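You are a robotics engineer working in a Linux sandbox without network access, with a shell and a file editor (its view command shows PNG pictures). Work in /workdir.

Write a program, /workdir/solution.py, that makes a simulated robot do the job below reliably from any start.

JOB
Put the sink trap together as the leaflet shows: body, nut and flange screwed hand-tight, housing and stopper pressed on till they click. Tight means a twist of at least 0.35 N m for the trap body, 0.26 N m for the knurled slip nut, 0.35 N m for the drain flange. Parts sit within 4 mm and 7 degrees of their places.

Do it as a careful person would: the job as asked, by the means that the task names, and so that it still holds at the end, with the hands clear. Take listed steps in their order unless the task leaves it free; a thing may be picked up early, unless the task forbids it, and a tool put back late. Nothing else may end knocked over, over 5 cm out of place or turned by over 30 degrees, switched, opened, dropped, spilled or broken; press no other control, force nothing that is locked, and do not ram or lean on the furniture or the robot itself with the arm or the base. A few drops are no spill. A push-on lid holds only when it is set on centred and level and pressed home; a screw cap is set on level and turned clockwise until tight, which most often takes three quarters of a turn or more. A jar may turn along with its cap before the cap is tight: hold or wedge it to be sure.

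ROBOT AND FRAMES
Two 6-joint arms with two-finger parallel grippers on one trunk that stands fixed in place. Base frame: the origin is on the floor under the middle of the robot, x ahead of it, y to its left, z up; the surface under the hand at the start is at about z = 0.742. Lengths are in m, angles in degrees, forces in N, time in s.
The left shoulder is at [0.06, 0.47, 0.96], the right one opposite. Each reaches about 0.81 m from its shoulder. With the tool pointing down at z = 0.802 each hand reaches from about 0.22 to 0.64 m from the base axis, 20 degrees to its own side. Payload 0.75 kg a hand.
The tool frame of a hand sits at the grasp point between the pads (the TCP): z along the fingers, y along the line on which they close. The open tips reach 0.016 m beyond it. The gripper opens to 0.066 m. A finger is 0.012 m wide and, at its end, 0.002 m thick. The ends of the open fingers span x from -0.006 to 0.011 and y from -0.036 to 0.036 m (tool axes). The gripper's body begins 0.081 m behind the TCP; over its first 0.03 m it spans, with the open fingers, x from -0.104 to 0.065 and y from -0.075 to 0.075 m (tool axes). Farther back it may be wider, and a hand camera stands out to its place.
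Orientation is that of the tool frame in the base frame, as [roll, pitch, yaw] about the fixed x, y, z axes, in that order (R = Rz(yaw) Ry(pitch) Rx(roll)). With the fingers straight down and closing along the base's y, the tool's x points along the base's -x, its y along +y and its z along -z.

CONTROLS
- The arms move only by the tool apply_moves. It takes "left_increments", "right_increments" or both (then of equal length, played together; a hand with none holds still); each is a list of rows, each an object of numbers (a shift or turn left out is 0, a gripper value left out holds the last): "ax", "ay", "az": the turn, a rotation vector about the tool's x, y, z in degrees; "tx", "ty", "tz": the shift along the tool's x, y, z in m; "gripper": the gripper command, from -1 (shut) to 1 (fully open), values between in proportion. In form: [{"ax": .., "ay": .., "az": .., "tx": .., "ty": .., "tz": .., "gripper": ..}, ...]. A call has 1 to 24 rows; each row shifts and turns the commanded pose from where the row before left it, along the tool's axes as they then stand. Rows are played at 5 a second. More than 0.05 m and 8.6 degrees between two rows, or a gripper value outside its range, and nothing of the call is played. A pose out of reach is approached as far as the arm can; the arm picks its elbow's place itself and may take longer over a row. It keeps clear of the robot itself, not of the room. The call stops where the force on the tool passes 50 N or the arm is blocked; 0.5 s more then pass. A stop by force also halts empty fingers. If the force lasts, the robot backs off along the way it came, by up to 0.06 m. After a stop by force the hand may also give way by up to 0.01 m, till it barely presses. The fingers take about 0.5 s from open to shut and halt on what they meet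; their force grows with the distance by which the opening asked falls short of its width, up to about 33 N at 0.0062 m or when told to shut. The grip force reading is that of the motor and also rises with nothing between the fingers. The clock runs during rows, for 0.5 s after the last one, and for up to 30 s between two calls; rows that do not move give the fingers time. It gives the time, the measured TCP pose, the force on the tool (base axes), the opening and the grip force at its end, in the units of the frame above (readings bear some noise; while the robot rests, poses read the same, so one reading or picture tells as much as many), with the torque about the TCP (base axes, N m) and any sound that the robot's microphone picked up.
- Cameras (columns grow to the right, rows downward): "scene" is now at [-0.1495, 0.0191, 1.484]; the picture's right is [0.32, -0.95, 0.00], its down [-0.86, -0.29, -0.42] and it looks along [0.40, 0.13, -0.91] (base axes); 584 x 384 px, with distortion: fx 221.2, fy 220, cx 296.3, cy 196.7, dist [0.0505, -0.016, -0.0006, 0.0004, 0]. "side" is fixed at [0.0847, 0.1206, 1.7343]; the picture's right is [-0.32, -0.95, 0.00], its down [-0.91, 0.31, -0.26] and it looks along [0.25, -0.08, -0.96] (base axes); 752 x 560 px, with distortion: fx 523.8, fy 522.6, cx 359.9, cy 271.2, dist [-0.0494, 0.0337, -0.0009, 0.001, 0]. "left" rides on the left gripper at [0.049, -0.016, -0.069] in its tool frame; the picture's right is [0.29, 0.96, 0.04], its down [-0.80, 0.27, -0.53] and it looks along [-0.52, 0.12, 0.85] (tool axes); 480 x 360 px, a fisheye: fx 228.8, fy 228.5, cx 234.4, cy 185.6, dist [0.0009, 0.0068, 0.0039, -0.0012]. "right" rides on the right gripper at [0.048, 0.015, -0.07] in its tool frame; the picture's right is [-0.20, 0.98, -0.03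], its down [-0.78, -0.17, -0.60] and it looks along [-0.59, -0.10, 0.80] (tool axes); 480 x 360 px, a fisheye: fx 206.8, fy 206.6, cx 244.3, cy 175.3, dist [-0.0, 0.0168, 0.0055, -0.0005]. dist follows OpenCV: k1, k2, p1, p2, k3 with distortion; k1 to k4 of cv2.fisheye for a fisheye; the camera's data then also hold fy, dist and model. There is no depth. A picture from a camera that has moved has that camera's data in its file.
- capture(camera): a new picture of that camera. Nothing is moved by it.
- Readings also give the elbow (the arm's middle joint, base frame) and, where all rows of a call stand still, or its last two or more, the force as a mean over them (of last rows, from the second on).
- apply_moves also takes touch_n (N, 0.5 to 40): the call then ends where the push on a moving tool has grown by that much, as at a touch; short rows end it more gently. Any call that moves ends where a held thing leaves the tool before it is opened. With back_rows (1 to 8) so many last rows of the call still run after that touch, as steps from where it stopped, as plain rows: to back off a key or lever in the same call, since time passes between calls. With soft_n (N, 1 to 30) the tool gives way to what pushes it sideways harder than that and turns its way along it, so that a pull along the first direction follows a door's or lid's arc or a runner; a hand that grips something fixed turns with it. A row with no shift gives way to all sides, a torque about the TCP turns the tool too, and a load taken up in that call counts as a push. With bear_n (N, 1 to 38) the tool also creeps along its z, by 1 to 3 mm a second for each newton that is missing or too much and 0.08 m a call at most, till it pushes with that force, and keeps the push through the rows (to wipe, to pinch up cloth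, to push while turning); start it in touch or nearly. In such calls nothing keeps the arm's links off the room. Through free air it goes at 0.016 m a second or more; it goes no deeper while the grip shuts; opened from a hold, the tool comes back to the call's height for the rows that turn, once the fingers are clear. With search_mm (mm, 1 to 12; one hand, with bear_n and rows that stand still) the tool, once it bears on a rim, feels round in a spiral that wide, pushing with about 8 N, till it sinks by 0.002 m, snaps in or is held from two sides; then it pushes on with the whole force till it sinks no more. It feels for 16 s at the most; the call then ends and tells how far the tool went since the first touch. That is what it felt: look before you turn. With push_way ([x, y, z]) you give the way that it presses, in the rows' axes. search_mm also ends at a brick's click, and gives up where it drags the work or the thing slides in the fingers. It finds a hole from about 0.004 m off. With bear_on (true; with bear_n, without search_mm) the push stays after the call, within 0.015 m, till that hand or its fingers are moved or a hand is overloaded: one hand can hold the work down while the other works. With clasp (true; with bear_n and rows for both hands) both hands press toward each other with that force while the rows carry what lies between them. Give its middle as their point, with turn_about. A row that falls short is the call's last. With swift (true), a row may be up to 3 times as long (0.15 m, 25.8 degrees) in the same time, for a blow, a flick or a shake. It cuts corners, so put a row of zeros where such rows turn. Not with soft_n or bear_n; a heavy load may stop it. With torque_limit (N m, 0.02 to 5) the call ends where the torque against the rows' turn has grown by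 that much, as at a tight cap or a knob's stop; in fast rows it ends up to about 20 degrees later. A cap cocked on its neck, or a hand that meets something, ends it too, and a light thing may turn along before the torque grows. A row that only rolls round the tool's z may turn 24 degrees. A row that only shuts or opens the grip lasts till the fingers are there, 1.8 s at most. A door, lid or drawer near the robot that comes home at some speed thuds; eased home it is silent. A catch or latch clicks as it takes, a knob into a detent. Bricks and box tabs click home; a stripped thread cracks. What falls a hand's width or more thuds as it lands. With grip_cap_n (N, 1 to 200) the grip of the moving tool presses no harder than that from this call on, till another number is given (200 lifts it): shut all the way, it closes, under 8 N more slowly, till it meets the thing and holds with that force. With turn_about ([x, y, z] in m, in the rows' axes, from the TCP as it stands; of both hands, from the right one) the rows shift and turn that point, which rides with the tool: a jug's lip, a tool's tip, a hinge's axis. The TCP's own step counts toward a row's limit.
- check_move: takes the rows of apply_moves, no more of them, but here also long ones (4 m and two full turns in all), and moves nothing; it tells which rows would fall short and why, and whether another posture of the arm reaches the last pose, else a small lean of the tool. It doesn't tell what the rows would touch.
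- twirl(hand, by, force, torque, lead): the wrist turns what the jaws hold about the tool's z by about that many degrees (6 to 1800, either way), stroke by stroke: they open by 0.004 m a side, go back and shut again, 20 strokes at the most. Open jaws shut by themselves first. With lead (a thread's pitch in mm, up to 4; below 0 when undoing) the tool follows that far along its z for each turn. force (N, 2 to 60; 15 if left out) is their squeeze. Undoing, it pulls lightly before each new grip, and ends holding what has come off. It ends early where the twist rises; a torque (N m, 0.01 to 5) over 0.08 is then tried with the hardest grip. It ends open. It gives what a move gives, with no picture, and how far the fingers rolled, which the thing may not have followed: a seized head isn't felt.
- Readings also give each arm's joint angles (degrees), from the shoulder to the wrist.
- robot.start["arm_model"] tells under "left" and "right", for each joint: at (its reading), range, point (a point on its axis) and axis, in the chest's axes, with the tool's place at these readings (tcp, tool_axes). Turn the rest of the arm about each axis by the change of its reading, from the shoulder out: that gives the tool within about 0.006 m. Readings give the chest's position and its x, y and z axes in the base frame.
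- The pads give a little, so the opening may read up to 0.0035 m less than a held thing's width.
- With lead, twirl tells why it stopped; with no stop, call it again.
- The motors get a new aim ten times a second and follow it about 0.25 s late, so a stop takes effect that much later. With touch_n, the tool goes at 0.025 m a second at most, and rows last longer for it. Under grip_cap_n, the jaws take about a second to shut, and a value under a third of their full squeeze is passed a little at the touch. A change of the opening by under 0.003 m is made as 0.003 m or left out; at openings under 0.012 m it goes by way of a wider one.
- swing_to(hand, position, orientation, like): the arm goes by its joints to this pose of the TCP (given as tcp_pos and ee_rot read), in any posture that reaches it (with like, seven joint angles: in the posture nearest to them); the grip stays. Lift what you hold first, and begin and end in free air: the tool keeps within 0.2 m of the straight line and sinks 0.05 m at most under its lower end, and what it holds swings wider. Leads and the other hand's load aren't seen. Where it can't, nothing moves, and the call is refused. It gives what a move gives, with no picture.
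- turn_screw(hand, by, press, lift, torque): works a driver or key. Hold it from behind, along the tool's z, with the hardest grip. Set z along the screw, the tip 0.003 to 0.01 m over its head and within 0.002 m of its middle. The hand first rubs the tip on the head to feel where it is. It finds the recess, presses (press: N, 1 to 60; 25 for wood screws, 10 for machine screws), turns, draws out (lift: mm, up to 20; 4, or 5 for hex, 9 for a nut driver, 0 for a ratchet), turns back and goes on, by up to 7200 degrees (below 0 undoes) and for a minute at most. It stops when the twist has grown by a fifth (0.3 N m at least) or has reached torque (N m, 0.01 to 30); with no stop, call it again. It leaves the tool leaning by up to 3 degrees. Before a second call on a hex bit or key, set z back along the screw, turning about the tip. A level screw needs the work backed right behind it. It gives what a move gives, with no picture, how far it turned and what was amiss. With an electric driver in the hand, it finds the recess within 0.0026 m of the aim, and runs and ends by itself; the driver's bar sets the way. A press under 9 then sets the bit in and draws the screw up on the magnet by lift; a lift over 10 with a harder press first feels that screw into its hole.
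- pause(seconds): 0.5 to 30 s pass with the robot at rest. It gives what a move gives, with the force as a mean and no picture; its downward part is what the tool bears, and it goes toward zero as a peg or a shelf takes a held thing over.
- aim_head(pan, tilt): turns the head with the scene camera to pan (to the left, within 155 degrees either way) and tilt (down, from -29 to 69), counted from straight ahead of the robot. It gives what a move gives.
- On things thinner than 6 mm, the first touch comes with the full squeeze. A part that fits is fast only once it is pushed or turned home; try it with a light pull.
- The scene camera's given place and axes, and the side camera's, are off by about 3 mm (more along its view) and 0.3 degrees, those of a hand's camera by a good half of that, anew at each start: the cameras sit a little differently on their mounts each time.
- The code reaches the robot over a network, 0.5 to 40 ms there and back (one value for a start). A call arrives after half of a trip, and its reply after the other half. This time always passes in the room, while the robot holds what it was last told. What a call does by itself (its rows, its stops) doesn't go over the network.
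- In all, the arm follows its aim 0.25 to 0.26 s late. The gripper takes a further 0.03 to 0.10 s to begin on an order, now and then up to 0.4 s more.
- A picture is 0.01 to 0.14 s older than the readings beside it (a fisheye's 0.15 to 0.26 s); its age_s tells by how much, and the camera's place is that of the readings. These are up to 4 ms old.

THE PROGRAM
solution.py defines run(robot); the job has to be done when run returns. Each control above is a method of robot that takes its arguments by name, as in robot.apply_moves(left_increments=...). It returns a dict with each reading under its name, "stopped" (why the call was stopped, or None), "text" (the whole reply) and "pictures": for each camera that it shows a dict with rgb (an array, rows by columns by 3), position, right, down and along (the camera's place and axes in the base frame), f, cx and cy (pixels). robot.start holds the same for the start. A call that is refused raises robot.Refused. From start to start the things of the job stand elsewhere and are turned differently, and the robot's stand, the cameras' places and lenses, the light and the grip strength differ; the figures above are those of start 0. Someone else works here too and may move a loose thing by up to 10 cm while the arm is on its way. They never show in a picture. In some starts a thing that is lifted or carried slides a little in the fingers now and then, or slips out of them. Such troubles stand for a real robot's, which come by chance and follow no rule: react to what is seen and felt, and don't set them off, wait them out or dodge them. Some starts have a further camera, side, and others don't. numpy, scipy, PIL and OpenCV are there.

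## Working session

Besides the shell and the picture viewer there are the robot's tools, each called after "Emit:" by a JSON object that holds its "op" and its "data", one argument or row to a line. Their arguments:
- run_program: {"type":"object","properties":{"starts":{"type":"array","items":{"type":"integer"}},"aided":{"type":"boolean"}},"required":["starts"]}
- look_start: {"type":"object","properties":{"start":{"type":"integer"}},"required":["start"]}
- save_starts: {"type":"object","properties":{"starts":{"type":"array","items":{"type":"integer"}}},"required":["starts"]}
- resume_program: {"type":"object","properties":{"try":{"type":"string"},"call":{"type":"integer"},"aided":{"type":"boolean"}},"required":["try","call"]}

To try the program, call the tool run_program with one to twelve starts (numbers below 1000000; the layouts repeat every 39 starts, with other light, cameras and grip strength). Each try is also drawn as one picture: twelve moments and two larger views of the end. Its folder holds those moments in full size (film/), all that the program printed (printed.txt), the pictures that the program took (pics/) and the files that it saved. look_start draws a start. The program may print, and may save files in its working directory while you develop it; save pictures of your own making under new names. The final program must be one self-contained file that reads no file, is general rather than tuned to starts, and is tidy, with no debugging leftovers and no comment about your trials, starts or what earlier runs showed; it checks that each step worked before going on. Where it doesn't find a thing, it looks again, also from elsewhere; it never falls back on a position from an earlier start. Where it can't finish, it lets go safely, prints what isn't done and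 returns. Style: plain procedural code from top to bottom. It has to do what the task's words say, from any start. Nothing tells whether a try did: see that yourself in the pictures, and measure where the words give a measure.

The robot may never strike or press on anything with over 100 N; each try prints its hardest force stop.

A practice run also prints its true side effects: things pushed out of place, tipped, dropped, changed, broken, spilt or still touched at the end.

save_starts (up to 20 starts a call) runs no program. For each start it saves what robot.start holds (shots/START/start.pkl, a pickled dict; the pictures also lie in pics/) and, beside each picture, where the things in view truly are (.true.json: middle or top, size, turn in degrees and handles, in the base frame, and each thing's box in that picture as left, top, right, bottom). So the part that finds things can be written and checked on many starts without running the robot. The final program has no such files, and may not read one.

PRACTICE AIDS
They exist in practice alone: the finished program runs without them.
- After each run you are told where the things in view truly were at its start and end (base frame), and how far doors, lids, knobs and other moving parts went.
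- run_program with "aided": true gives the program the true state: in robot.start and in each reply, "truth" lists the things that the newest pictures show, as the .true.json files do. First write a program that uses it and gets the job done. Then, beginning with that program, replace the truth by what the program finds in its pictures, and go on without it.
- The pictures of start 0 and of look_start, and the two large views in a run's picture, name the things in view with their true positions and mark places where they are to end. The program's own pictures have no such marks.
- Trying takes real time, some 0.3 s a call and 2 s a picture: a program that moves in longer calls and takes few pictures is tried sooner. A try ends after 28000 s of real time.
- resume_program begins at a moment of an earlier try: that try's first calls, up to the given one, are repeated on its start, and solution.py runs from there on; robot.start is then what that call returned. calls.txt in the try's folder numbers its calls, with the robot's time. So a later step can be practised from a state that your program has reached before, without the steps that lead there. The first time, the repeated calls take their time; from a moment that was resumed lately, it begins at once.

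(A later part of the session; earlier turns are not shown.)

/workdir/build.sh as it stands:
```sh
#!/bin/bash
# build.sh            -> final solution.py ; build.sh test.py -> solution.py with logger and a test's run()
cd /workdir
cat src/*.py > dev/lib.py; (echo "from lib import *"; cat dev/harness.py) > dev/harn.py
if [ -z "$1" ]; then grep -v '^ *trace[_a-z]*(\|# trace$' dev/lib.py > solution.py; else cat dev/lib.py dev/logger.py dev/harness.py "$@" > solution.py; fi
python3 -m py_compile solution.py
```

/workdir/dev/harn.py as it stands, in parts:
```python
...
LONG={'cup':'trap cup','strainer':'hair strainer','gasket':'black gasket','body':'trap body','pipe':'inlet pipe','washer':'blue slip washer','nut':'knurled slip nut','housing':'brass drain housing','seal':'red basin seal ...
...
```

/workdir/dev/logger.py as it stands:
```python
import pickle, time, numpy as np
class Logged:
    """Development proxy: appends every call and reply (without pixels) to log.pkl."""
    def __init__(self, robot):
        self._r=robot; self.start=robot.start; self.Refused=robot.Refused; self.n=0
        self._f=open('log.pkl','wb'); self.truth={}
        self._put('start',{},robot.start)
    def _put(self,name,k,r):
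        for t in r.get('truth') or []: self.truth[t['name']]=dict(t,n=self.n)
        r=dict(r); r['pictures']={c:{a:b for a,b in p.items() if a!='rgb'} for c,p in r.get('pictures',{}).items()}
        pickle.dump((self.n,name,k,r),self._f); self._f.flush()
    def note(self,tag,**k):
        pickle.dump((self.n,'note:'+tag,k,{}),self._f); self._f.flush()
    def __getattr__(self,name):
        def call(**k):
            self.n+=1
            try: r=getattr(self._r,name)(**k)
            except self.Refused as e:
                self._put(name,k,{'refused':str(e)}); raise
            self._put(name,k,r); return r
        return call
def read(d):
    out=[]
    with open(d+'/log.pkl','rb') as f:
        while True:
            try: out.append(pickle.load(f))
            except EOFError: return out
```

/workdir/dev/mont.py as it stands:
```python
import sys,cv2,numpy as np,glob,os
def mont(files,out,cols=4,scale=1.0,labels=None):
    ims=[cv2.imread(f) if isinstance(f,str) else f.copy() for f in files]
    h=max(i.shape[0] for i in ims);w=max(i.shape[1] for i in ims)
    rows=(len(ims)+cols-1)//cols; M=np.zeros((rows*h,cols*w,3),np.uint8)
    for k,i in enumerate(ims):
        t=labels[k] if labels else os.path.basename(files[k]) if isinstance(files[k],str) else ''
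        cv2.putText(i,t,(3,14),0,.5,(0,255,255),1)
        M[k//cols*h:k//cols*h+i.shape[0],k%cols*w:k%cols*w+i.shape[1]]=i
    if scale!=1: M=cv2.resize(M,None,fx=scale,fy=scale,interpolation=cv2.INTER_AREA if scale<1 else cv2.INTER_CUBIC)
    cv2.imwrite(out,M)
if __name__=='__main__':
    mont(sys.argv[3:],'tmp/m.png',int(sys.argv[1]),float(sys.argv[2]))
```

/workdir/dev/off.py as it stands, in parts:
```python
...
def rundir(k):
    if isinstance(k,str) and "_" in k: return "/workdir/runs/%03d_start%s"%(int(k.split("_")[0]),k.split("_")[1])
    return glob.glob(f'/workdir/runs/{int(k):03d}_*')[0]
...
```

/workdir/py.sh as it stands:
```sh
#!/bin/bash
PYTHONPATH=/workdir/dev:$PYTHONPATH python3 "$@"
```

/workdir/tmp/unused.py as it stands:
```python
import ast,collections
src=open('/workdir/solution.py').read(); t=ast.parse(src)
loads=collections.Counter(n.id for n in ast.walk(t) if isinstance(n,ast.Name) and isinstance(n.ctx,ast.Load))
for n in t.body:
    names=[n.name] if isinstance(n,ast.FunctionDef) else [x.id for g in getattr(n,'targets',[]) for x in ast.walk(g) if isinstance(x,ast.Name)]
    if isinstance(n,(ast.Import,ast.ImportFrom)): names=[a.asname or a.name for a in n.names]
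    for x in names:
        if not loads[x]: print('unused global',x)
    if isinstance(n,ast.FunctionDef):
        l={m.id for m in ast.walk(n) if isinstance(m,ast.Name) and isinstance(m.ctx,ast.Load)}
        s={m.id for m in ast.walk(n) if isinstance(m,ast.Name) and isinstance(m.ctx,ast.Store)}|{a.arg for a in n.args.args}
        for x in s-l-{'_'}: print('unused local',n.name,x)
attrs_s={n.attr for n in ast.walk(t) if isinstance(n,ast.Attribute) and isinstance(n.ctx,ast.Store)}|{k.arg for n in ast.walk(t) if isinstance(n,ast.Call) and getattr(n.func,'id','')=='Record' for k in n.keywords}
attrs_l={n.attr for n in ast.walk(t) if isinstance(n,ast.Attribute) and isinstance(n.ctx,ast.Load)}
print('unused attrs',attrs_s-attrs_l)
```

Emit:
{"op": "run_program", "data": {
  "starts": [29,33,68,72],
  "aided": true
}}

```text
start 29: the program ran to its end; ended at 1836 s after 1502 calls; force stops 0; side effects: none; picture: runs/073_start29/film.png
truly, at the start (base frame, m): trap cup middle [0.573, 0.0, 0.773], turned -164.0 degrees; hair strainer middle [0.54, 0.23, 0.775], turned -117.0 degrees; black gasket middle [0.482, 0.33, 0.758], turned 86.0 degrees; inlet pipe middle [0.477, 0.028, 0.784], turned -120.0 degrees; blue slip washer middle [0.476, 0.24, 0.76], turned 85.0 degrees; red basin seal middle [0.468, 0.153, 0.76], turned -102.0 degrees; trap body middle [0.622, -0.283, 0.775], turned -5.0 degrees; knurled slip nut middle [0.672, -0.107, 0.757], turned 32.0 degrees; brass drain housing middle [0.44, -0.258, 0.767], turned 59.0 degrees; drain flange middle [0.39, -0.074, 0.759], turned -7.0 degrees; pop-up stopper middle [0.52, -0.109, 0.762], turned -160.0 degrees; plumbing board middle [0.53, 0.032, 0.75], turned -94.0 degrees
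truly, at the end (base frame, m): trap cup middle [0.433, 0.085, 0.773], turned -148.0 degrees; hair strainer middle [0.433, 0.084, 0.783], turned -87.0 degrees; black gasket middle [0.433, 0.085, 0.788], turned 113.0 degrees; inlet pipe middle [0.432, 0.084, 0.848], turned 126.0 degrees; blue slip washer middle [0.433, 0.084, 0.846], turned 10.0 degrees; red basin seal middle [0.432, 0.085, 0.905], turned -63.0 degrees; trap body middle [0.435, 0.075, 0.816], turned -166.0 degrees; knurled slip nut middle [0.433, 0.085, 0.844], turned 85.0 degrees; brass drain housing middle [0.432, 0.084, 0.889], turned -139.0 degrees; drain flange middle [0.432, 0.084, 0.905], turned 125.0 degrees; pop-up stopper middle [0.432, 0.084, 0.913], turned -81.0 degrees; coral towel middle [0.68, -0.514, 0.764], its own corners [[0.647, -0.399, 0.749], [0.601, -0.504, 0.749], [0.573, -0.621, 0.75], [0.677, -0.42, 0.785]], 29% lying open
off [-1.00  1.64 -1.26] worst 3.8 scale 0.951 checkpoint 103
cup done at 221 s checkpoint 146
strainer done at 295 s checkpoint 212
gasket done at 376 s checkpoint 285
body done at 695 s checkpoint 547
pipe done at 780 s checkpoint 614
washer done at 864 s checkpoint 691
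nut done at 1242 s checkpoint 1017
housing done at 1358 s checkpoint 1108
seal done at 1446 s checkpoint 1184
flange done at 1723 s checkpoint 1415
stopper done at 1822 s checkpoint 1494
The trap is put together.

start 33: the program ran to its end; ended at 1926 s after 1523 calls; force stops 0; side effects: none; picture: runs/073_start33/film.png
truly, at the start (base frame, m): trap cup middle [0.467, 0.058, 0.768], turned -155.0 degrees; hair strainer middle [0.444, 0.177, 0.77], turned 110.0 degrees; black gasket middle [0.342, 0.371, 0.752], turned -81.0 degrees; inlet pipe middle [0.311, 0.163, 0.778], turned 171.0 degrees; blue slip washer middle [0.354, 0.281, 0.754], turned 98.0 degrees; red basin seal middle [0.368, 0.196, 0.754], turned -77.0 degrees; trap body middle [0.554, 0.089, 0.77], turned -130.0 degrees; knurled slip nut middle [0.352, -0.015, 0.752], turned 56.0 degrees; brass drain housing middle [0.411, -0.114, 0.762], turned 121.0 degrees; drain flange middle [0.614, -0.032, 0.752], turned 93.0 degrees; pop-up stopper middle [0.545, -0.247, 0.756], turned -67.0 degrees; plumbing board middle [0.448, 0.086, 0.745], turned -82.0 degrees
truly, at the end (base frame, m): trap cup middle [0.372, 0.083, 0.768], turned 46.0 degrees; hair strainer middle [0.371, 0.083, 0.777], turned 16.0 degrees; black gasket middle [0.372, 0.083, 0.782], turned -149.0 degrees; inlet pipe middle [0.372, 0.084, 0.84], turned 156.0 degrees; blue slip washer middle [0.372, 0.083, 0.838], turned 87.0 degrees; red basin seal middle [0.372, 0.084, 0.896], turned -130.0 degrees; trap body middle [0.376, 0.075, 0.809], turned -155.0 degrees; knurled slip nut middle [0.372, 0.083, 0.836], turned 7.0 degrees; brass drain housing middle [0.372, 0.084, 0.88], turned 33.0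 degrees; drain flange middle [0.372, 0.084, 0.896], turned -137.0 degrees; pop-up stopper middle [0.372, 0.084, 0.903], turned -107.0 degrees; coral towel middle [0.704, -0.432, 0.76], its own corners [[0.651, -0.324, 0.744], [0.625, -0.436, 0.745], [0.619, -0.557, 0.746], [0.685, -0.34, 0.781]], 29% lying open
off [ 3.69  4.06  1.33] worst 3.3 scale 0.931 checkpoint 103
cup done at 228 s checkpoint 151
strainer done at 283 s checkpoint 203
gasket done at 376 s checkpoint 286
body: the body doesn't show where it was
   at call 294
body done at 819 s checkpoint 603
pipe done at 881 s checkpoint 659
washer done at 976 s checkpoint 744
nut done at 1308 s checkpoint 1027
housing done at 1418 s checkpoint 1112
seal done at 1497 s checkpoint 1179
flange done at 1811 s checkpoint 1439
stopper done at 1910 s checkpoint 1514
The trap is put together.

start 68: the program ran to its end; ended at 2060 s after 1648 calls; force stops 0; side effects: none; picture: runs/073_start68/film.png
truly, at the start (base frame, m): trap cup middle [0.573, 0.0, 0.773], turned -164.0 degrees; hair strainer middle [0.54, 0.23, 0.775], turned -117.0 degrees; black gasket middle [0.482, 0.33, 0.758], turned 86.0 degrees; inlet pipe middle [0.477, 0.028, 0.784], turned -120.0 degrees; blue slip washer middle [0.476, 0.24, 0.76], turned 85.0 degrees; red basin seal middle [0.468, 0.153, 0.76], turned -102.0 degrees; trap body middle [0.622, -0.283, 0.775], turned -5.0 degrees; knurled slip nut middle [0.672, -0.107, 0.757], turned 32.0 degrees; brass drain housing middle [0.44, -0.258, 0.767], turned 59.0 degrees; drain flange middle [0.39, -0.074, 0.759], turned -7.0 degrees; pop-up stopper middle [0.52, -0.109, 0.762], turned -160.0 degrees; plumbing board middle [0.53, 0.032, 0.75], turned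 -94.0 degrees
truly, at the end (base frame, m): trap cup middle [0.435, 0.083, 0.773], turned 72.0 degrees; hair strainer middle [0.435, 0.083, 0.783], turned 162.0 degrees; black gasket middle [0.435, 0.083, 0.788], turned 1.0 degrees; inlet pipe middle [0.435, 0.084, 0.848], turned 179.0 degrees; blue slip washer middle [0.435, 0.083, 0.846], turned 31.0 degrees; red basin seal middle [0.435, 0.084, 0.905], turned -67.0 degrees; trap body middle [0.425, 0.084, 0.816], turned 83.0 degrees; knurled slip nut middle [0.435, 0.083, 0.844], turned 179.0 degrees; brass drain housing middle [0.435, 0.084, 0.889], turned -140.0 degrees; drain flange middle [0.435, 0.084, 0.905], turned 127.0 degrees; pop-up stopper middle [0.435, 0.084, 0.913], turned -81.0 degrees; coral towel middle [0.68, -0.514, 0.764], its own corners [[0.647, -0.399, 0.749], [0.601, -0.504, 0.749], [0.573, -0.621, 0.75], [0.677, -0.42, 0.785]], 29% lying open
off [-0.98  1.72 -1.62] worst 3.3 scale 0.951 checkpoint 103
cup: the cup doesn't show where it was
   at call 111
cup done at 368 s checkpoint 213
strainer done at 442 s checkpoint 279
gasket done at 530 s checkpoint 360
body done at 852 s checkpoint 622
pipe done at 935 s checkpoint 695
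washer done at 1018 s checkpoint 773
nut done at 1404 s checkpoint 1101
housing done at 1530 s checkpoint 1204
seal done at 1643 s checkpoint 1307
flange done at 1941 s checkpoint 1556
stopper done at 2047 s checkpoint 1640
The trap is put together.

start 72: the program ran to its end; ended at 1996 s after 1620 calls; force stops 0; side effects: none; picture: runs/073_start72/film.png
truly, at the start (base frame, m): trap cup middle [0.467, 0.058, 0.768], turned -155.0 degrees; hair strainer middle [0.444, 0.177, 0.77], turned 110.0 degrees; black gasket middle [0.342, 0.371, 0.752], turned -81.0 degrees; inlet pipe middle [0.311, 0.163, 0.778], turned 171.0 degrees; blue slip washer middle [0.354, 0.281, 0.754], turned 98.0 degrees; red basin seal middle [0.368, 0.196, 0.754], turned -77.0 degrees; trap body middle [0.554, 0.089, 0.77], turned -130.0 degrees; knurled slip nut middle [0.352, -0.015, 0.752], turned 56.0 degrees; brass drain housing middle [0.411, -0.114, 0.762], turned 121.0 degrees; drain flange middle [0.62, -0.032, 0.751], turned 94.0 degrees; pop-up stopper middle [0.545, -0.247, 0.756], turned -67.0 degrees; plumbing board middle [0.448, 0.086, 0.745], turned -82.0 degrees
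truly, at the end (base frame, m): trap cup middle [0.399, 0.109, 0.768], turned -164.0 degrees; hair strainer middle [0.4, 0.109, 0.777], turned 164.0 degrees; black gasket middle [0.4, 0.109, 0.782], turned 10.0 degrees; inlet pipe middle [0.4, 0.109, 0.84], turned 32.0 degrees; blue slip washer middle [0.4, 0.109, 0.838], turned -38.0 degrees; red basin seal middle [0.4, 0.11, 0.896], turned -81.0 degrees; trap body middle [0.391, 0.104, 0.809], turned 122.0 degrees; knurled slip nut middle [0.399, 0.109, 0.836], turned -119.0 degrees; brass drain housing middle [0.4, 0.109, 0.88], turned 134.0 degrees; drain flange middle [0.4, 0.109, 0.896], turned -146.0 degrees; pop-up stopper middle [0.4, 0.109, 0.903], turned 42.0 degrees; coral towel middle [0.704, -0.432, 0.76], its own corners [[0.651, -0.324, 0.744], [0.625, -0.436, 0.745], [0.619, -0.557, 0.746], [0.685, -0.34, 0.781]], 29% lying open
off [ 3.99  4.13  1.47] worst 3.1 scale 0.934 checkpoint 103
cup done at 214 s checkpoint 143
strainer done at 268 s checkpoint 196
gasket done at 399 s checkpoint 318
body: the body doesn't show where it was
   at call 326
body done at 852 s checkpoint 639
pipe done at 912 s checkpoint 694
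washer done at 995 s checkpoint 769
nut done at 1323 s checkpoint 1061
housing done at 1422 s checkpoint 1148
seal done at 1501 s checkpoint 1217
flange done at 1885 s checkpoint 1539
stopper done at 1981 s checkpoint 1611
The trap is put together.
```

```bash
cd /workdir && cat > tmp/k8.py <<'E'
from off import *
for k,nm,upto in (('73_33','body',300),('73_72','body',330),('73_68','cup',115)):
    seen=[]
    for n,name,kw,r in read(rundir(k)):
        if n>upto+60: break
        for t in r.get('truth') or []:
            if t['name']==LONG[nm]:
                s=(np.array(t['centre'])*1000).round().astype(int).tolist(),t.get('tilt'),t.get('yaw')
                if not seen or seen[-1][1]!=s: seen.append((n,s))
    print(k,nm,seen[:4])
E
./py.sh tmp/k8.py; ./py.sh dev/audit.py 73_29 73_33 73_68 73_72
```

```text
73_33 body [(0, ([554, 89, 770], 0, -130.0)), (117, ([530, 163, 770], 0, -130.0))]
73_72 body [(0, ([554, 89, 770], 0, -130.0)), (105, ([553, 60, 770], 1, -131.0)), (106, ([553, 0, 770], 0, -121.0))]
73_68 cup [(0, ([573, 0, 773], 0, -164.0)), (106, ([521, -48, 773], 0, -164.0))]
73_29 body 1212° 0.56/0.49 back -4 | nut 1116° 0.48/0.44 back 0 | flange 969° 0.61/0.55 back 1 | off stopper 1.9 tilt cup 0
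      g:s6 f-1 s2 w:s0 f-2 s0 n:f-1 s:s1 f-1 s1 
73_33 body 1110° 0.59/0.52 back -6 | nut 1119° 0.56/0.47 back 0 | flange 1020° 0.67/0.59 back 0 | off flange 1.4 tilt cup 0
      g:s6 f1 s1 w:s1 f1 s0 s:s0 f1 s0 
73_68 body 1118° 0.61/0.54 back -5 | nut 1109° 0.50/0.47 back 0 | flange 967° 0.52/0.45 back 0 | off stopper 1.7 tilt cup 0
      g:s6 f-0 s1 w:s0 f-0 s0 n:f-0 s:s0 f-0 s0 
73_72 body 1162° 0.65/0.54 back -4 | nut 1169° 0.46/0.41 back 1 | flange 1023° 0.66/0.56 back 0 | off seal 1.6 tilt cup 0
      g:s6 f2 s0 f2 s1 w:s0 f2 s0 s:s1 f1 s0 {'fla': [7, 7, 0]}
```

```bash
cd /workdir && ./build.sh && python3 tmp/unused.py; awk 'length>120' solution.py | wc -l; wc -l solution.py; grep -n -i -E 'trace|truth|pickle|open\(|trial run|start [0-9]' solution.py | head; cp solution.py tmp/final_074.py; rm -rf tmp/src_074; cp -r src tmp/src_074; ls runs | sed 's/.*start//' | sort -n | uniq | tr '\n' ' '
```

```text
unused global run
unused attrs set()
0
2103 solution.py
0 1 2 3 4 5 6 7 8 9 10 11 12 13 14 15 16 17 18 19 20 21 22 23 24 25 26 27 28 29 30 31 32 33 34 35 36 37 38 39 40 41 42 43 44 45 46 47 48 49 50 51 52 53 54 55 56 57 58 59 60 61 62 63 64 68 72 78 79 80 81 82 83 84 85 86 87 88 89 90 91 92 93 94 95 97 100 101 
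```

Emit:
{"op": "run_program", "data": {
  "starts": [107,111,117,119,122,127]
}}

```text
start 107: the program ran to its end; ended at 2134 s after 1647 calls; force stops 0; side effects: none; picture: runs/074_start107/film.png
truly, at the start (base frame, m): trap cup middle [0.573, 0.0, 0.773], turned -164.0 degrees; hair strainer middle [0.54, 0.23, 0.775], turned -117.0 degrees; black gasket middle [0.482, 0.33, 0.758], turned 86.0 degrees; inlet pipe middle [0.477, 0.028, 0.784], turned -120.0 degrees; blue slip washer middle [0.476, 0.24, 0.76], turned 85.0 degrees; red basin seal middle [0.468, 0.153, 0.76], turned -102.0 degrees; trap body middle [0.622, -0.283, 0.775], turned -5.0 degrees; knurled slip nut middle [0.672, -0.107, 0.757], turned 32.0 degrees; brass drain housing middle [0.44, -0.258, 0.767], turned 59.0 degrees; drain flange middle [0.39, -0.074, 0.759], turned -7.0 degrees; pop-up stopper middle [0.521, -0.109, 0.762], turned -160.0 degrees; plumbing board middle [0.53, 0.033, 0.75], turned -94.0 degrees
truly, at the end (base frame, m): trap cup middle [0.425, 0.083, 0.773], turned -50.0 degrees; hair strainer middle [0.425, 0.083, 0.783], turned 12.0 degrees; black gasket middle [0.425, 0.084, 0.788], turned -152.0 degrees; inlet pipe middle [0.425, 0.084, 0.848], turned -57.0 degrees; blue slip washer middle [0.425, 0.084, 0.846], turned 153.0 degrees; red basin seal middle [0.425, 0.084, 0.905], turned -65.0 degrees; trap body middle [0.427, 0.093, 0.816], turned -8.0 degrees; knurled slip nut middle [0.425, 0.083, 0.844], turned -60.0 degrees; brass drain housing middle [0.425, 0.084, 0.889], turned -138.0 degrees; drain flange middle [0.425, 0.084, 0.905], turned 125.0 degrees; pop-up stopper middle [0.425, 0.084, 0.913], turned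 -80.0 degrees; coral towel middle [0.68, -0.514, 0.764], its own corners [[0.647, -0.399, 0.749], [0.601, -0.503, 0.749], [0.573, -0.621, 0.75], [0.678, -0.42, 0.785]], 29% lying open
body: the left arm was stopped: stopped in row 10 (left hand): the held thing left the tool; the commanded pose is now the measured one
flange: the left arm was stopped: stopped in row 9 (left hand): the held thing left the tool; the commanded pose is now the measured one
The trap is put together.

start 111: the program ran to its end; ended at 1838 s after 1549 calls; force stops 0; side effects: none; picture: runs/074_start111/film.png
truly, at the start (base frame, m): trap cup middle [0.467, 0.058, 0.768], turned -155.0 degrees; hair strainer middle [0.444, 0.177, 0.77], turned 110.0 degrees; black gasket middle [0.342, 0.371, 0.752], turned -81.0 degrees; inlet pipe middle [0.311, 0.163, 0.778], turned 171.0 degrees; blue slip washer middle [0.354, 0.281, 0.754], turned 98.0 degrees; red basin seal middle [0.368, 0.196, 0.754], turned -77.0 degrees; trap body middle [0.554, 0.089, 0.77], turned -130.0 degrees; knurled slip nut middle [0.352, -0.015, 0.752], turned 56.0 degrees; brass drain housing middle [0.411, -0.114, 0.762], turned 121.0 degrees; drain flange middle [0.615, -0.032, 0.752], turned 93.0 degrees; pop-up stopper middle [0.545, -0.247, 0.756], turned -67.0 degrees; plumbing board middle [0.448, 0.086, 0.745], turned -82.0 degrees
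truly, at the end (base frame, m): trap cup middle [0.377, 0.094, 0.768], turned 12.0 degrees; hair strainer middle [0.378, 0.094, 0.777], turned -22.0 degrees; black gasket middle [0.376, 0.094, 0.782], turned 177.0 degrees; inlet pipe middle [0.377, 0.095, 0.84], turned -66.0 degrees; blue slip washer middle [0.377, 0.094, 0.838], turned -101.0 degrees; red basin seal middle [0.376, 0.095, 0.896], turned -129.0 degrees; trap body middle [0.376, 0.085, 0.809], turned 174.0 degrees; knurled slip nut middle [0.377, 0.094, 0.836], turned 155.0 degrees; brass drain housing middle [0.377, 0.095, 0.88], turned 32.0 degrees; drain flange middle [0.377, 0.095, 0.896], turned -118.0 degrees; pop-up stopper middle [0.377, 0.095, 0.903], turned -106.0 degrees; coral towel middle [0.704, -0.432, 0.76], its own corners [[0.651, -0.324, 0.744], [0.625, -0.436, 0.745], [0.619, -0.557, 0.746], [0.685, -0.34, 0.781]], 29% lying open
The trap is put together.

start 117: the program ran to its end; ended at 1826 s after 1491 calls; force stops 0; side effects: none; picture: runs/074_start117/film.png
truly, at the start (base frame, m): trap cup middle [0.411, -0.026, 0.771], turned -52.0 degrees; hair strainer middle [0.386, 0.045, 0.773], turned 58.0 degrees; black gasket middle [0.302, 0.276, 0.756], turned 115.0 degrees; inlet pipe middle [0.368, 0.24, 0.782], turned 89.0 degrees; blue slip washer middle [0.308, 0.193, 0.758], turned -88.0 degrees; red basin seal middle [0.308, 0.115, 0.758], turned 96.0 degrees; trap body middle [0.524, 0.008, 0.773], turned -31.0 degrees; knurled slip nut middle [0.409, -0.141, 0.756], turned -90.0 degrees; brass drain housing middle [0.543, -0.104, 0.763], turned -95.0 degrees; drain flange middle [0.318, -0.085, 0.757], turned 48.0 degrees; pop-up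 stopper middle [0.338, -0.291, 0.76], turned 163.0 degrees; plumbing board middle [0.38, -0.004, 0.748], turned -88.0 degrees; sink trap leaflet middle [0.721, 0.063, 0.874], turned -86.0 degrees
truly, at the end (base frame, m): trap cup middle [0.401, 0.131, 0.771], turned 148.0 degrees; hair strainer middle [0.401, 0.131, 0.781], turned 43.0 degrees; black gasket middle [0.401, 0.13, 0.786], turned 59.0 degrees; inlet pipe middle [0.401, 0.131, 0.845], turned 87.0 degrees; blue slip washer middle [0.401, 0.131, 0.842], turned -161.0 degrees; red basin seal middle [0.401, 0.132, 0.901], turned 7.0 degrees; trap body middle [0.409, 0.125, 0.813], turned -124.0 degrees; knurled slip nut middle [0.401, 0.131, 0.841], turned 5.0 degrees; brass drain housing middle [0.401, 0.131, 0.885], turned -42.0 degrees; drain flange middle [0.401, 0.131, 0.901], turned -87.0 degrees; pop-up stopper middle [0.401, 0.131, 0.908], turned -5.0 degrees; coral towel middle [0.593, -0.519, 0.763], its own corners [[0.548, -0.408, 0.748], [0.514, -0.517, 0.748], [0.498, -0.637, 0.749], [0.581, -0.426, 0.784]], 29% lying open
The trap is put together.

start 119: the program ran to its end; ended at 1912 s after 1572 calls; force stops 0; side effects: none; picture: runs/074_start119/film.png
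truly, at the start (base frame, m): trap cup middle [0.419, -0.024, 0.779], turned -100.0 degrees; hair strainer middle [0.484, -0.032, 0.781], turned 93.0 degrees; black gasket middle [0.4, 0.291, 0.76], turned -69.0 degrees; inlet pipe middle [0.552, 0.211, 0.791], turned -22.0 degrees; blue slip washer middle [0.393, 0.201, 0.762], turned 109.0 degrees; red basin seal middle [0.385, 0.122, 0.762], turned -94.0 degrees; trap body middle [0.345, -0.085, 0.781], turned -104.0 degrees; knurled slip nut middle [0.561, 0.022, 0.761], turned 38.0 degrees; brass drain housing middle [0.553, -0.133, 0.772], turned 160.0 degrees; drain flange middle [0.487, -0.179, 0.762], turned -21.0 degrees; pop-up stopper middle [0.273, -0.243, 0.762], turned -157.0 degrees; plumbing board middle [0.442, -0.003, 0.752], turned -94.0 degrees; sink trap leaflet middle [0.754, -0.028, 0.878], turned -91.0 degrees
truly, at the end (base frame, m): trap cup middle [0.428, -0.118, 0.779], turned -12.0 degrees; hair strainer middle [0.428, -0.117, 0.789], turned -148.0 degrees; black gasket middle [0.427, -0.118, 0.795], turned -178.0 degrees; inlet pipe middle [0.427, -0.117, 0.862], turned 59.0 degrees; blue slip washer middle [0.428, -0.118, 0.859], turned 150.0 degrees; red basin seal middle [0.428, -0.118, 0.925], turned -92.0 degrees; trap body middle [0.419, -0.112, 0.826], turned 54.0 degrees; knurled slip nut middle [0.428, -0.118, 0.857], turned -140.0 degrees; brass drain housing middle [0.427, -0.117, 0.907], turned 123.0 degrees; drain flange middle [0.427, -0.117, 0.925], turned -94.0 degrees; pop-up stopper middle [0.427, -0.117, 0.934], turned 65.0 degrees; coral towel middle [0.594, -0.549, 0.767], its own corners [[0.561, -0.434, 0.752], [0.516, -0.539, 0.752], [0.488, -0.656,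 0.753], [0.592, -0.455, 0.788]], 29% lying open
The trap is put together.

start 122: the program ran to its end; ended at 1811 s after 1481 calls; force stops 0; side effects: none; picture: runs/074_start122/film.png
truly, at the start (base frame, m): trap cup middle [0.473, -0.094, 0.761], turned -72.0 degrees; hair strainer middle [0.36, -0.012, 0.763], turned -67.0 degrees; black gasket middle [0.399, 0.25, 0.745], turned -98.0 degrees; inlet pipe middle [0.563, 0.1, 0.772], turned 41.0 degrees; blue slip washer middle [0.389, 0.168, 0.746], turned -112.0 degrees; red basin seal middle [0.386, 0.094, 0.747], turned 92.0 degrees; trap body middle [0.46, -0.261, 0.763], turned 32.0 degrees; knurled slip nut middle [0.265, -0.219, 0.743], turned -146.0 degrees; brass drain housing middle [0.54, -0.257, 0.755], turned 100.0 degrees; drain flange middle [0.334, -0.208, 0.746], turned -24.0 degrees; pop-up stopper middle [0.483, -0.393, 0.743], turned 84.0 degrees; plumbing board middle [0.435, -0.032, 0.737], turned -96.0 degrees; sink trap leaflet middle [0.748, -0.153, 0.863], turned -105.0 degrees; coral towel middle [0.564, -0.584, 0.752], its own corners [[0.536, -0.467, 0.736], [0.486, -0.57, 0.737], [0.453, -0.687, 0.738], [0.565, -0.49, 0.773]], 29% lying open
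truly, at the end (base frame, m): trap cup middle [0.371, -0.112, 0.761], turned -116.0 degrees; hair strainer middle [0.371, -0.112, 0.77], turned -157.0 degrees; black gasket middle [0.371, -0.111, 0.776], turned 24.0 degrees; inlet pipe middle [0.371, -0.112, 0.836], turned -75.0 degrees; blue slip washer middle [0.415, -0.112, 0.739], turned -37.0 degrees; red basin seal middle [0.371, -0.113, 0.894], turned 84.0 degrees; trap body middle [0.371, -0.102, 0.804], turned -1.0 degrees; knurled slip nut middle [0.371, -0.112, 0.832], turned -126.0 degrees; brass drain housing middle [0.371, -0.112, 0.877], turned 104.0 degrees; drain flange middle [0.371, -0.112, 0.894], turned 132.0 degrees; pop-up stopper middle [0.371, -0.112, 0.901], turned 124.0 degrees; coral towel middle [0.564, -0.584, 0.752], its own corners [[0.536, -0.467, 0.736], [0.486, -0.57, 0.737], [0.453, -0.687, 0.738], [0.565, -0.49, 0.773]], 29% lying open
The trap is put together.

start 127: the program ran to its end; ended at 2933 s after 2046 calls; force stops 0; side effects: none; picture: runs/074_start127/film.png
truly, at the start (base frame, m): trap cup middle [0.48, 0.218, 0.771], turned -33.0 degrees; hair strainer middle [0.563, 0.342, 0.773], turned 159.0 degrees; black gasket middle [0.397, 0.423, 0.753], turned 89.0 degrees; inlet pipe middle [0.366, 0.148, 0.783], turned 126.0 degrees; blue slip washer middle [0.39, 0.335, 0.755], turned 71.0 degrees; red basin seal middle [0.407, 0.248, 0.756], turned 93.0 degrees; trap body middle [0.531, 0.045, 0.773], turned -31.0 degrees; knurled slip nut middle [0.323, -0.039, 0.753], turned -92.0 degrees; brass drain housing middle [0.593, 0.162, 0.764], turned -59.0 degrees; drain flange middle [0.609, -0.092, 0.755], turned -86.0 degrees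; pop-up stopper middle [0.35, -0.127, 0.758], turned -105.0 degrees; plumbing board middle [0.467, 0.14, 0.745], turned -89.0 degrees
truly, at the end (base frame, m): trap cup middle [0.371, 0.058, 0.771], turned 102.0 degrees; hair strainer middle [0.37, 0.057, 0.782], turned -42.0 degrees; black gasket middle [0.371, 0.057, 0.787], turned -79.0 degrees; inlet pipe middle [0.371, 0.058, 0.853], turned -103.0 degrees; blue slip washer middle [0.371, 0.058, 0.85], turned 143.0 degrees; red basin seal middle [0.37, 0.058, 0.916], turned 176.0 degrees; trap body middle [0.381, 0.055, 0.818], turned -105.0 degrees; knurled slip nut middle [0.371, 0.058, 0.848], turned 127.0 degrees; brass drain housing middle [0.371, 0.058, 0.898], turned -80.0 degrees; drain flange middle [0.371, 0.058, 0.916], turned 29.0 degrees; pop-up stopper middle [0.371, 0.058, 0.924], turned 82.0 degrees; coral towel middle [0.661, -0.393, 0.76], its own corners [[0.619, -0.28, 0.744], [0.582, -0.388, 0.745], [0.563, -0.508, 0.746], [0.651, -0.299, 0.781]], 29% lying open
flange: the right arm was stopped: stopped in row 9 (right hand): the held thing left the tool; the commanded pose is now the measured one
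flange: the flange doesn't show where it was
stopper: the right arm was stopped: stopped in row 7 (right hand): the held thing left the tool; the commanded pose is now the measured one
stopper: the right arm was stopped: stopped in row 7 (right hand): the held thing left the tool; the commanded pose is now the measured one
The trap is put together.
```

```bash
cd /workdir && ls runs/074_start122 && ls runs/074_start122/pics | wc -l && head -3 runs/074_start122/calls.txt | cut -c1-200 && cat src/70_look.py
```

```text
calls.txt
film
film.png
pics
printed.txt
solution.py
300
1 1.9 s swing_to
2 2.9 s swing_to
3 4.4 s swing_to


# ---------------------------------------------------------------- close looks

def outward(arm, point):
    return np.arctan2(*(point - arm.shoulder)[1::-1])


def viewpoints(job, arm, parts):
    """Two tool poses, well apart, from which the hand's camera sees much of the parts' outlines."""
    target, options = top_of(job, parts[0]), []
    tool, load = tool_pose(arm), load_points(job, arm)
    shot = Record(arm=arm, lens=arm.lens, gap=arm.gap, clear=None, reads={a.name: a.read for a in job.arms})
    for lean in (0, 15, 30, 40, 50):
        yaw = outward(arm, target)
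        rotation = leaning(yaw, lean * DEG)
        lowest = (np.vstack([hand_points(arm.gap)[0], load]) @ rotation[2]).min()
        for back in (-50, -25, 0, 25, 50):
            for aside in (-60, -30, 30, 60):
                place = target + about(2, yaw) @ [-back * MM, aside * MM, 16 * MM - lowest]
                q = solve(arm, pose(rotation, place))
                if q is None or q[4] < 20 * DEG or spare_reach(arm, q) < 22 * MM:
                    continue
                if clearance(job, arm, pose(rotation, place), arm.gap, load=load) < 10 * MM:
                    continue
                shot.reads[arm.name] = q - joint_errors(arm, q) @ arm.errors[:9]
                eye = camera_pose(shot)[:3, 3]
                seen = sum(len(in_sight(job, shot, part, job.parts.values(), 6 * MM)[0]) for part in parts)
                options.append((seen / length(eye - target), unit(eye - target), pose(rotation, place)))
    pairs = [(one, two) for k, one in enumerate(options) for two in options[:k]]
    if not pairs:
        raise RuntimeError("the %s hand can't get a view of the %s" % (arm.name, parts[0].name))
    best = max(pairs, key=lambda p: p[0][0] * p[1][0] * min(length(p[0][1] - p[1][1]), 0.6))
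    return sorted((option[2] for option in best), key=lambda view: length(view[:3, 3] - tool[:3, 3]))


def two_views(job, arm, parts):
    return pictures_from(job, arm, viewpoints(job, arm, parts))


def refit(job, shots, parts, wide=0.0, tilt=0.01 * DEG, high=0.2 * MM):
    """Bring parts that hang together into line with the pictures; wide and high: how far off they may be."""
    others = list(job.parts.values())
    if wide:
        rough_fit(job, shots, parts, others, wide, high)
    return fit_parts(job, shots, parts, others, doubt=1.2 * MM + 10 * MM * tilt, tilt=tilt, lift=high)


def see_load(job, arm, shots):
    """See how the held part sits in the fingers, in which it may have slid; returns the fit's score."""
    part, before = arm.holds, arm.holds.frame
    firm, frame = refit(job, shots, [part], tilt=(3 if part.name in RINGS else 0.7) * DEG, high=1.5 * MM), part.frame
    part.frame = before
    slid = refit(job, shots, [part], wide=7 * MM, tilt=7 * DEG, high=7 * MM)
    if slid < max(firm + 0.05, FOUND):
        part.frame = frame
    return max(firm, slid)


def check_load(job, arm, shots):
    """Glare can hide most of a shiny part from one side, so less is asked of one picture than of two."""
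    if see_load(job, arm, shots) < FOUND * len(shots) / 2 or not grips(job, arm, arm.holds):
        raise RuntimeError("the %s doesn't show in the fingers" % arm.holds.name)


def on_axis(job, height):
    """A point on the trap's axis, at a height in mm of the nominal size."""
    return job.parts["cup"].frame[:3, 3] + height * MM * job.scale * UP


def height_of(job, point):
    return (point[2] - job.parts["cup"].frame[2, 3]) / MM / job.scale


def trap_parts(job):
    return [job.parts[name] for name in job.built]


def parts_near(job, part):
    """A part of the trap and the firm parts that are about as high, the topmost first."""
    parts = [each for each in trap_parts(job) if each is part or each.name not in RINGS + ("strainer",)]
    parts.sort(key=lambda each: -top_of(job, each)[2])
    return [each for each in parts if abs(top_of(job, each) - top_of(job, part))[2] < 50 * MM]


def centre_trap(job, point):
    for part in trap_parts(job):
        part.frame = pose(np.eye(3), [point[0], point[1], part.frame[2, 3]])


def check_trap(job, shots, part, high=0.2 * MM, error=0.2 * MM):
    """Find the trap's axis where it passes through a part, whose height on the trap may be off by high.
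    Returns how much higher, within an error, the whole trap shows to this hand than it was reckoned."""
    parts = parts_near(job, part)
    reckoned, found, together = parts[0].frame, parts[0].frame, 0.0
    for wide in (0, 36 * MM):
        move_parts(parts, reckoned @ inverse(parts[0].frame))
        rough_fit(job, shots, parts, job.parts.values(), wide, 0)
        score = refit(job, shots, parts, wide=9 * MM, high=error)
        if score > together:
            found, together = parts[0].frame, score
        if together > SURE:
            break
    move_parts(parts, found @ inverse(parts[0].frame))
    higher = (found - reckoned)[2, 3] * UP
    centre_trap(job, found[:3, 3])
    score = refit(job, shots, [part], high=high)
    centre_trap(job, part.frame[:3, 3])
    move_parts(parts, pose(np.eye(3), -higher))
    if (together if part.name == "cup" else score) < FOUND:
        raise RuntimeError("the %s doesn't show where it was" % part.name)
    return higher


def outlet_heading(job, shots):
    """Which way the trap body's outlet points."""
    body, angles = job.parts["body"], np.arange(72) * 5 * DEG
    outlet = Record(name="outlet", shape=np.array([(11.5, 13, 20, 48, 0, 0)]) * MM)
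    frames = [body.frame @ pose(about(2, angle) @ about(1, np.pi / 2), 30 * MM * job.scale * UP) for angle in angles]
    return angles[np.argmax([try_shifts(job, shots, [copy_at(outlet, frame)], [body], np.zeros((1, 3)), 1.0, 2 * MM)
                             for frame in frames])]


def see_gasket(job, shots, seat):
    """How far the gasket's top lies above its seat, and how that grows toward x and y, in mm. The neck hides
    the far side of a seated gasket, so its outer edge is sought there at all heights."""
    gasket, lifts, found = job.parts["gasket"], np.arange(-3, 20, 0.4), 0
    out = circle(72)
    for shot in shots:
        cup = copy_at(job.parts["cup"], job.parts["cup"].frame)
        fit_parts(job, [shot], [cup], [job.parts["strainer"]], doubt=1.2 * MM, tilt=0.01 * DEG, lift=0.01 * MM)
        eye = apply(inverse(cup.frame), camera_pose(shot)[:3, 3])
        points = job.scale * (gasket.shape[0, 1] * out + (seat - 0.4 + lifts[:, None, None]) * MM * UP)
        hidden = behind(job.scale * cup.shape[-1:] * [1, 1.08, 1, 1, 1, 1], points.reshape(-1, 3), eye)
        seen = ~hidden.reshape(-1, len(out)) & (out[:, :2] @ unit(eye[:2]) < 0.2)
        edges = along_edges(shot, apply(cup.frame, points), np.cross(UP, out))
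        found = found + (edges - 0.35) * seen
    planes = lattice((10, 8, 8), 0.5) + [8, 0, 0]
    rows = np.round((planes[:, :1] + planes[:, 1:] @ out[:, :2].T - lifts[0]) / 0.4).astype(int)
    inside = (rows.min(1) >= 0) & (rows.max(1) < len(lifts))
    return planes[inside][found[rows[inside], np.arange(len(out))].sum(1).argmax()]


def see_ring(job, shots, ring):
    """How far the washer or the seal lies above its seat, and how that grows toward x and y, in mm.
    It is sought in its seat and cocked on the rim."""
    rim, radius = top_of(job, job.parts[STEPS[ring.name].on]), ring.shape[0, 0] * job.scale
    others, shifts = [part for part in trap_parts(job) if part is not ring], lattice((6, 6, 1.5), 1.5) * MM
    trials = [copy_at(ring, pose(turn_onto(UP, UP - slope * heading(angle)), rim - 0.9 * radius * slope * UP))
              for slope in (0.1, 0.25, 0.4, 0.6) for angle in np.arange(12) * 30 * DEG] + [copy_at(ring, ring.frame)]
    scores = np.array([try_shifts(job, shots, [trial], others, shifts) for trial in trials])
    best = trials[scores.max(1).argmax()]
    best.frame = shifted(best.frame, shifts[scores.max(0).argmax()])
    score = fit_parts(job, shots, [best], others, doubt=1.5 * MM, tilt=8 * DEG)
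    trace_fit(job, shots, [best], ring.frame, score)
    return np.r_[max((best.frame - ring.frame)[2, 3], 0), -radius * best.frame[:2, 2]] / MM * (score > SURE)
```

View /workdir/runs/074_start122/film.png

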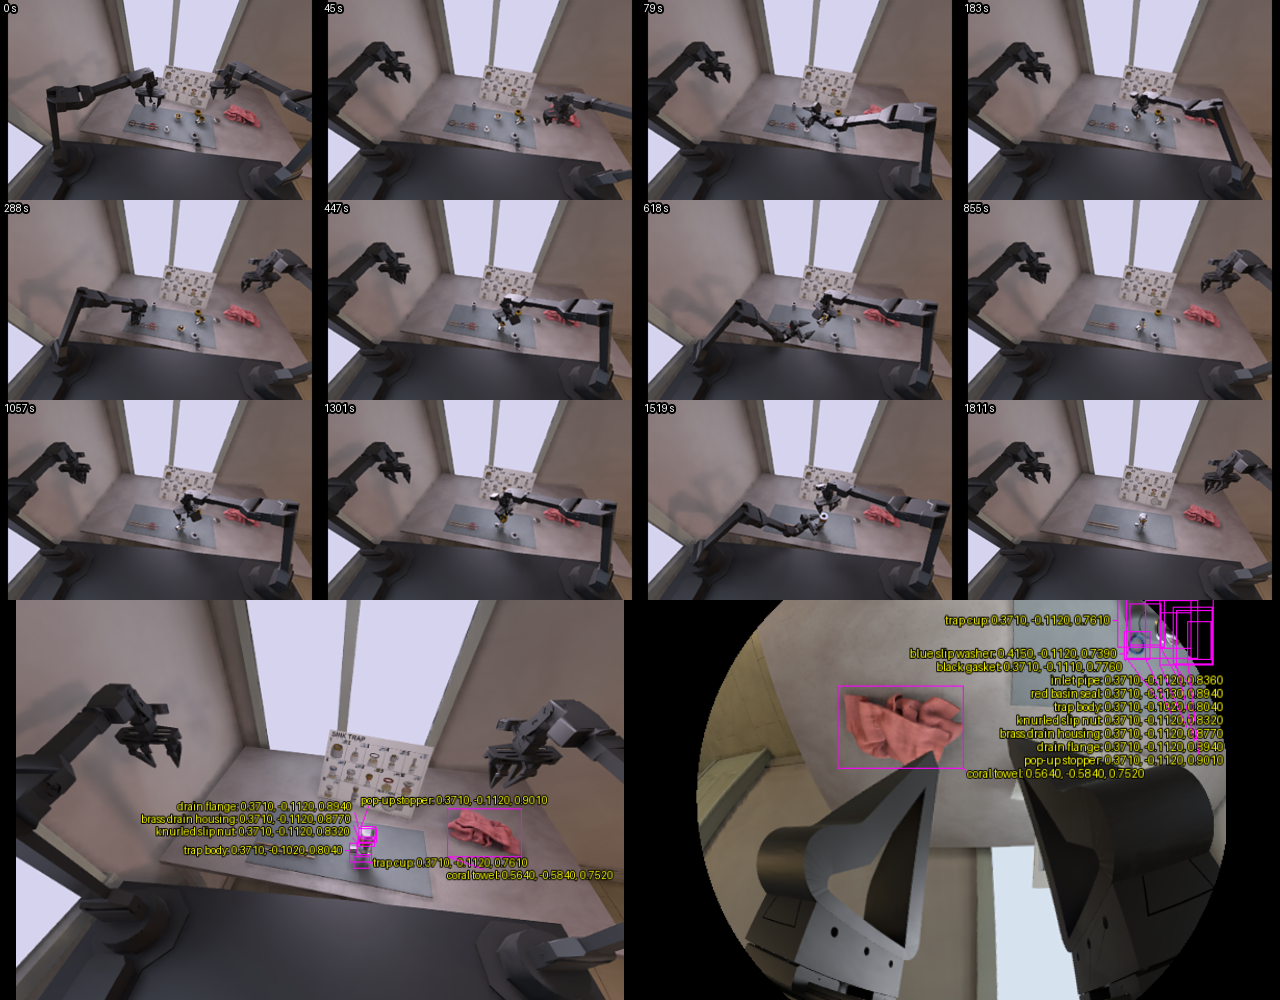

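```bash
cd /workdir && awk '$2>730 && $2<900 && ($4!="apply_moves")' runs/074_start122/calls.txt | tr '\n' ';'; echo; ls runs/074_start122/pics/*.png | sed 's/.*\///' | tr '\n' ' ' | cut -c1-2400; awk '$2<730 && $4=="capture"' runs/074_start122/calls.txt | wc -l
```

```text
584 754.7 s capture;586 756.8 s capture;592 777.1 s capture;607 789.4 s capture;611 802.4 s capture;613 804.8 s capture;629 821.8 s capture;647 838.9 s capture;660 861.5 s capture;662 863.7 s capture;691 893.9 s capture;693 896.0 s capture;
000_left.png 000_right.png 000_scene.png 000_side.png 006_left.png 009_left.png 012_left.png 016_left.png 019_left.png 023_left.png 026_left.png 029_left.png 033_left.png 037_left.png 040_left.png 044_left.png 047_left.png 051_left.png 056_right.png 059_right.png 062_right.png 066_right.png 069_right.png 073_right.png 076_right.png 079_right.png 083_right.png 087_right.png 090_right.png 094_right.png 097_right.png 1016_left.png 1018_left.png 101_right.png 1059_right.png 1061_right.png 1068_right.png 106_left.png 1088_right.png 1090_right.png 1092_right.png 109_left.png 1102_right.png 1116_right.png 1118_right.png 1144_right.png 1158_right.png 1161_right.png 1163_right.png 1173_right.png 117_right.png 1184_right.png 1186_right.png 1207_right.png 1209_right.png 1215_right.png 121_right.png 1231_right.png 1234_right.png 1236_right.png 1245_right.png 1260_left.png 1262_left.png 1281_right.png 1283_right.png 129_right.png 1312_right.png 1314_right.png 1343_right.png 1345_right.png 1402_right.png 1404_right.png 1458_right.png 1460_right.png 1469_right.png 1484_right.png 1486_right.png 1488_right.png 1497_right.png 1511_right.png 1513_right.png 153_right.png 155_right.png 173_right.png 190_right.png 192_right.png 194_right.png 204_right.png 222_right.png 224_right.png 231_left.png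 254_left.png 257_left.png 259_left.png 270_left.png 285_right.png 287_right.png 317_right.png 319_right.png 323_right.png 340_right.png 342_right.png 344_right.png 354_right.png 363_right.png 365_right.png 398_right.png 400_right.png 431_right.png 433_right.png 465_right.png 467_right.png 494_right.png 496_right.png 527_left.png 529_left.png 566_right.png 568_right.png 578_left.png 597_left.png 599_left.png 601_left.png 610_left.png 631_right.png 633_right.png 640_left.png 655_left.png 659_left.png 661_left.png 678_left.png 696_left.png 710_right.png 712_right.png 741_right.png 743_right.png 749_right.png 769_right.png 771_right.png 773_right.png 782_right.png 802_right.png 804_right.png 841_right.png 843_right.png 879_right.png 881_right.png 919_right.png 921_right.png 955_right.png 957_right.png 
75
```

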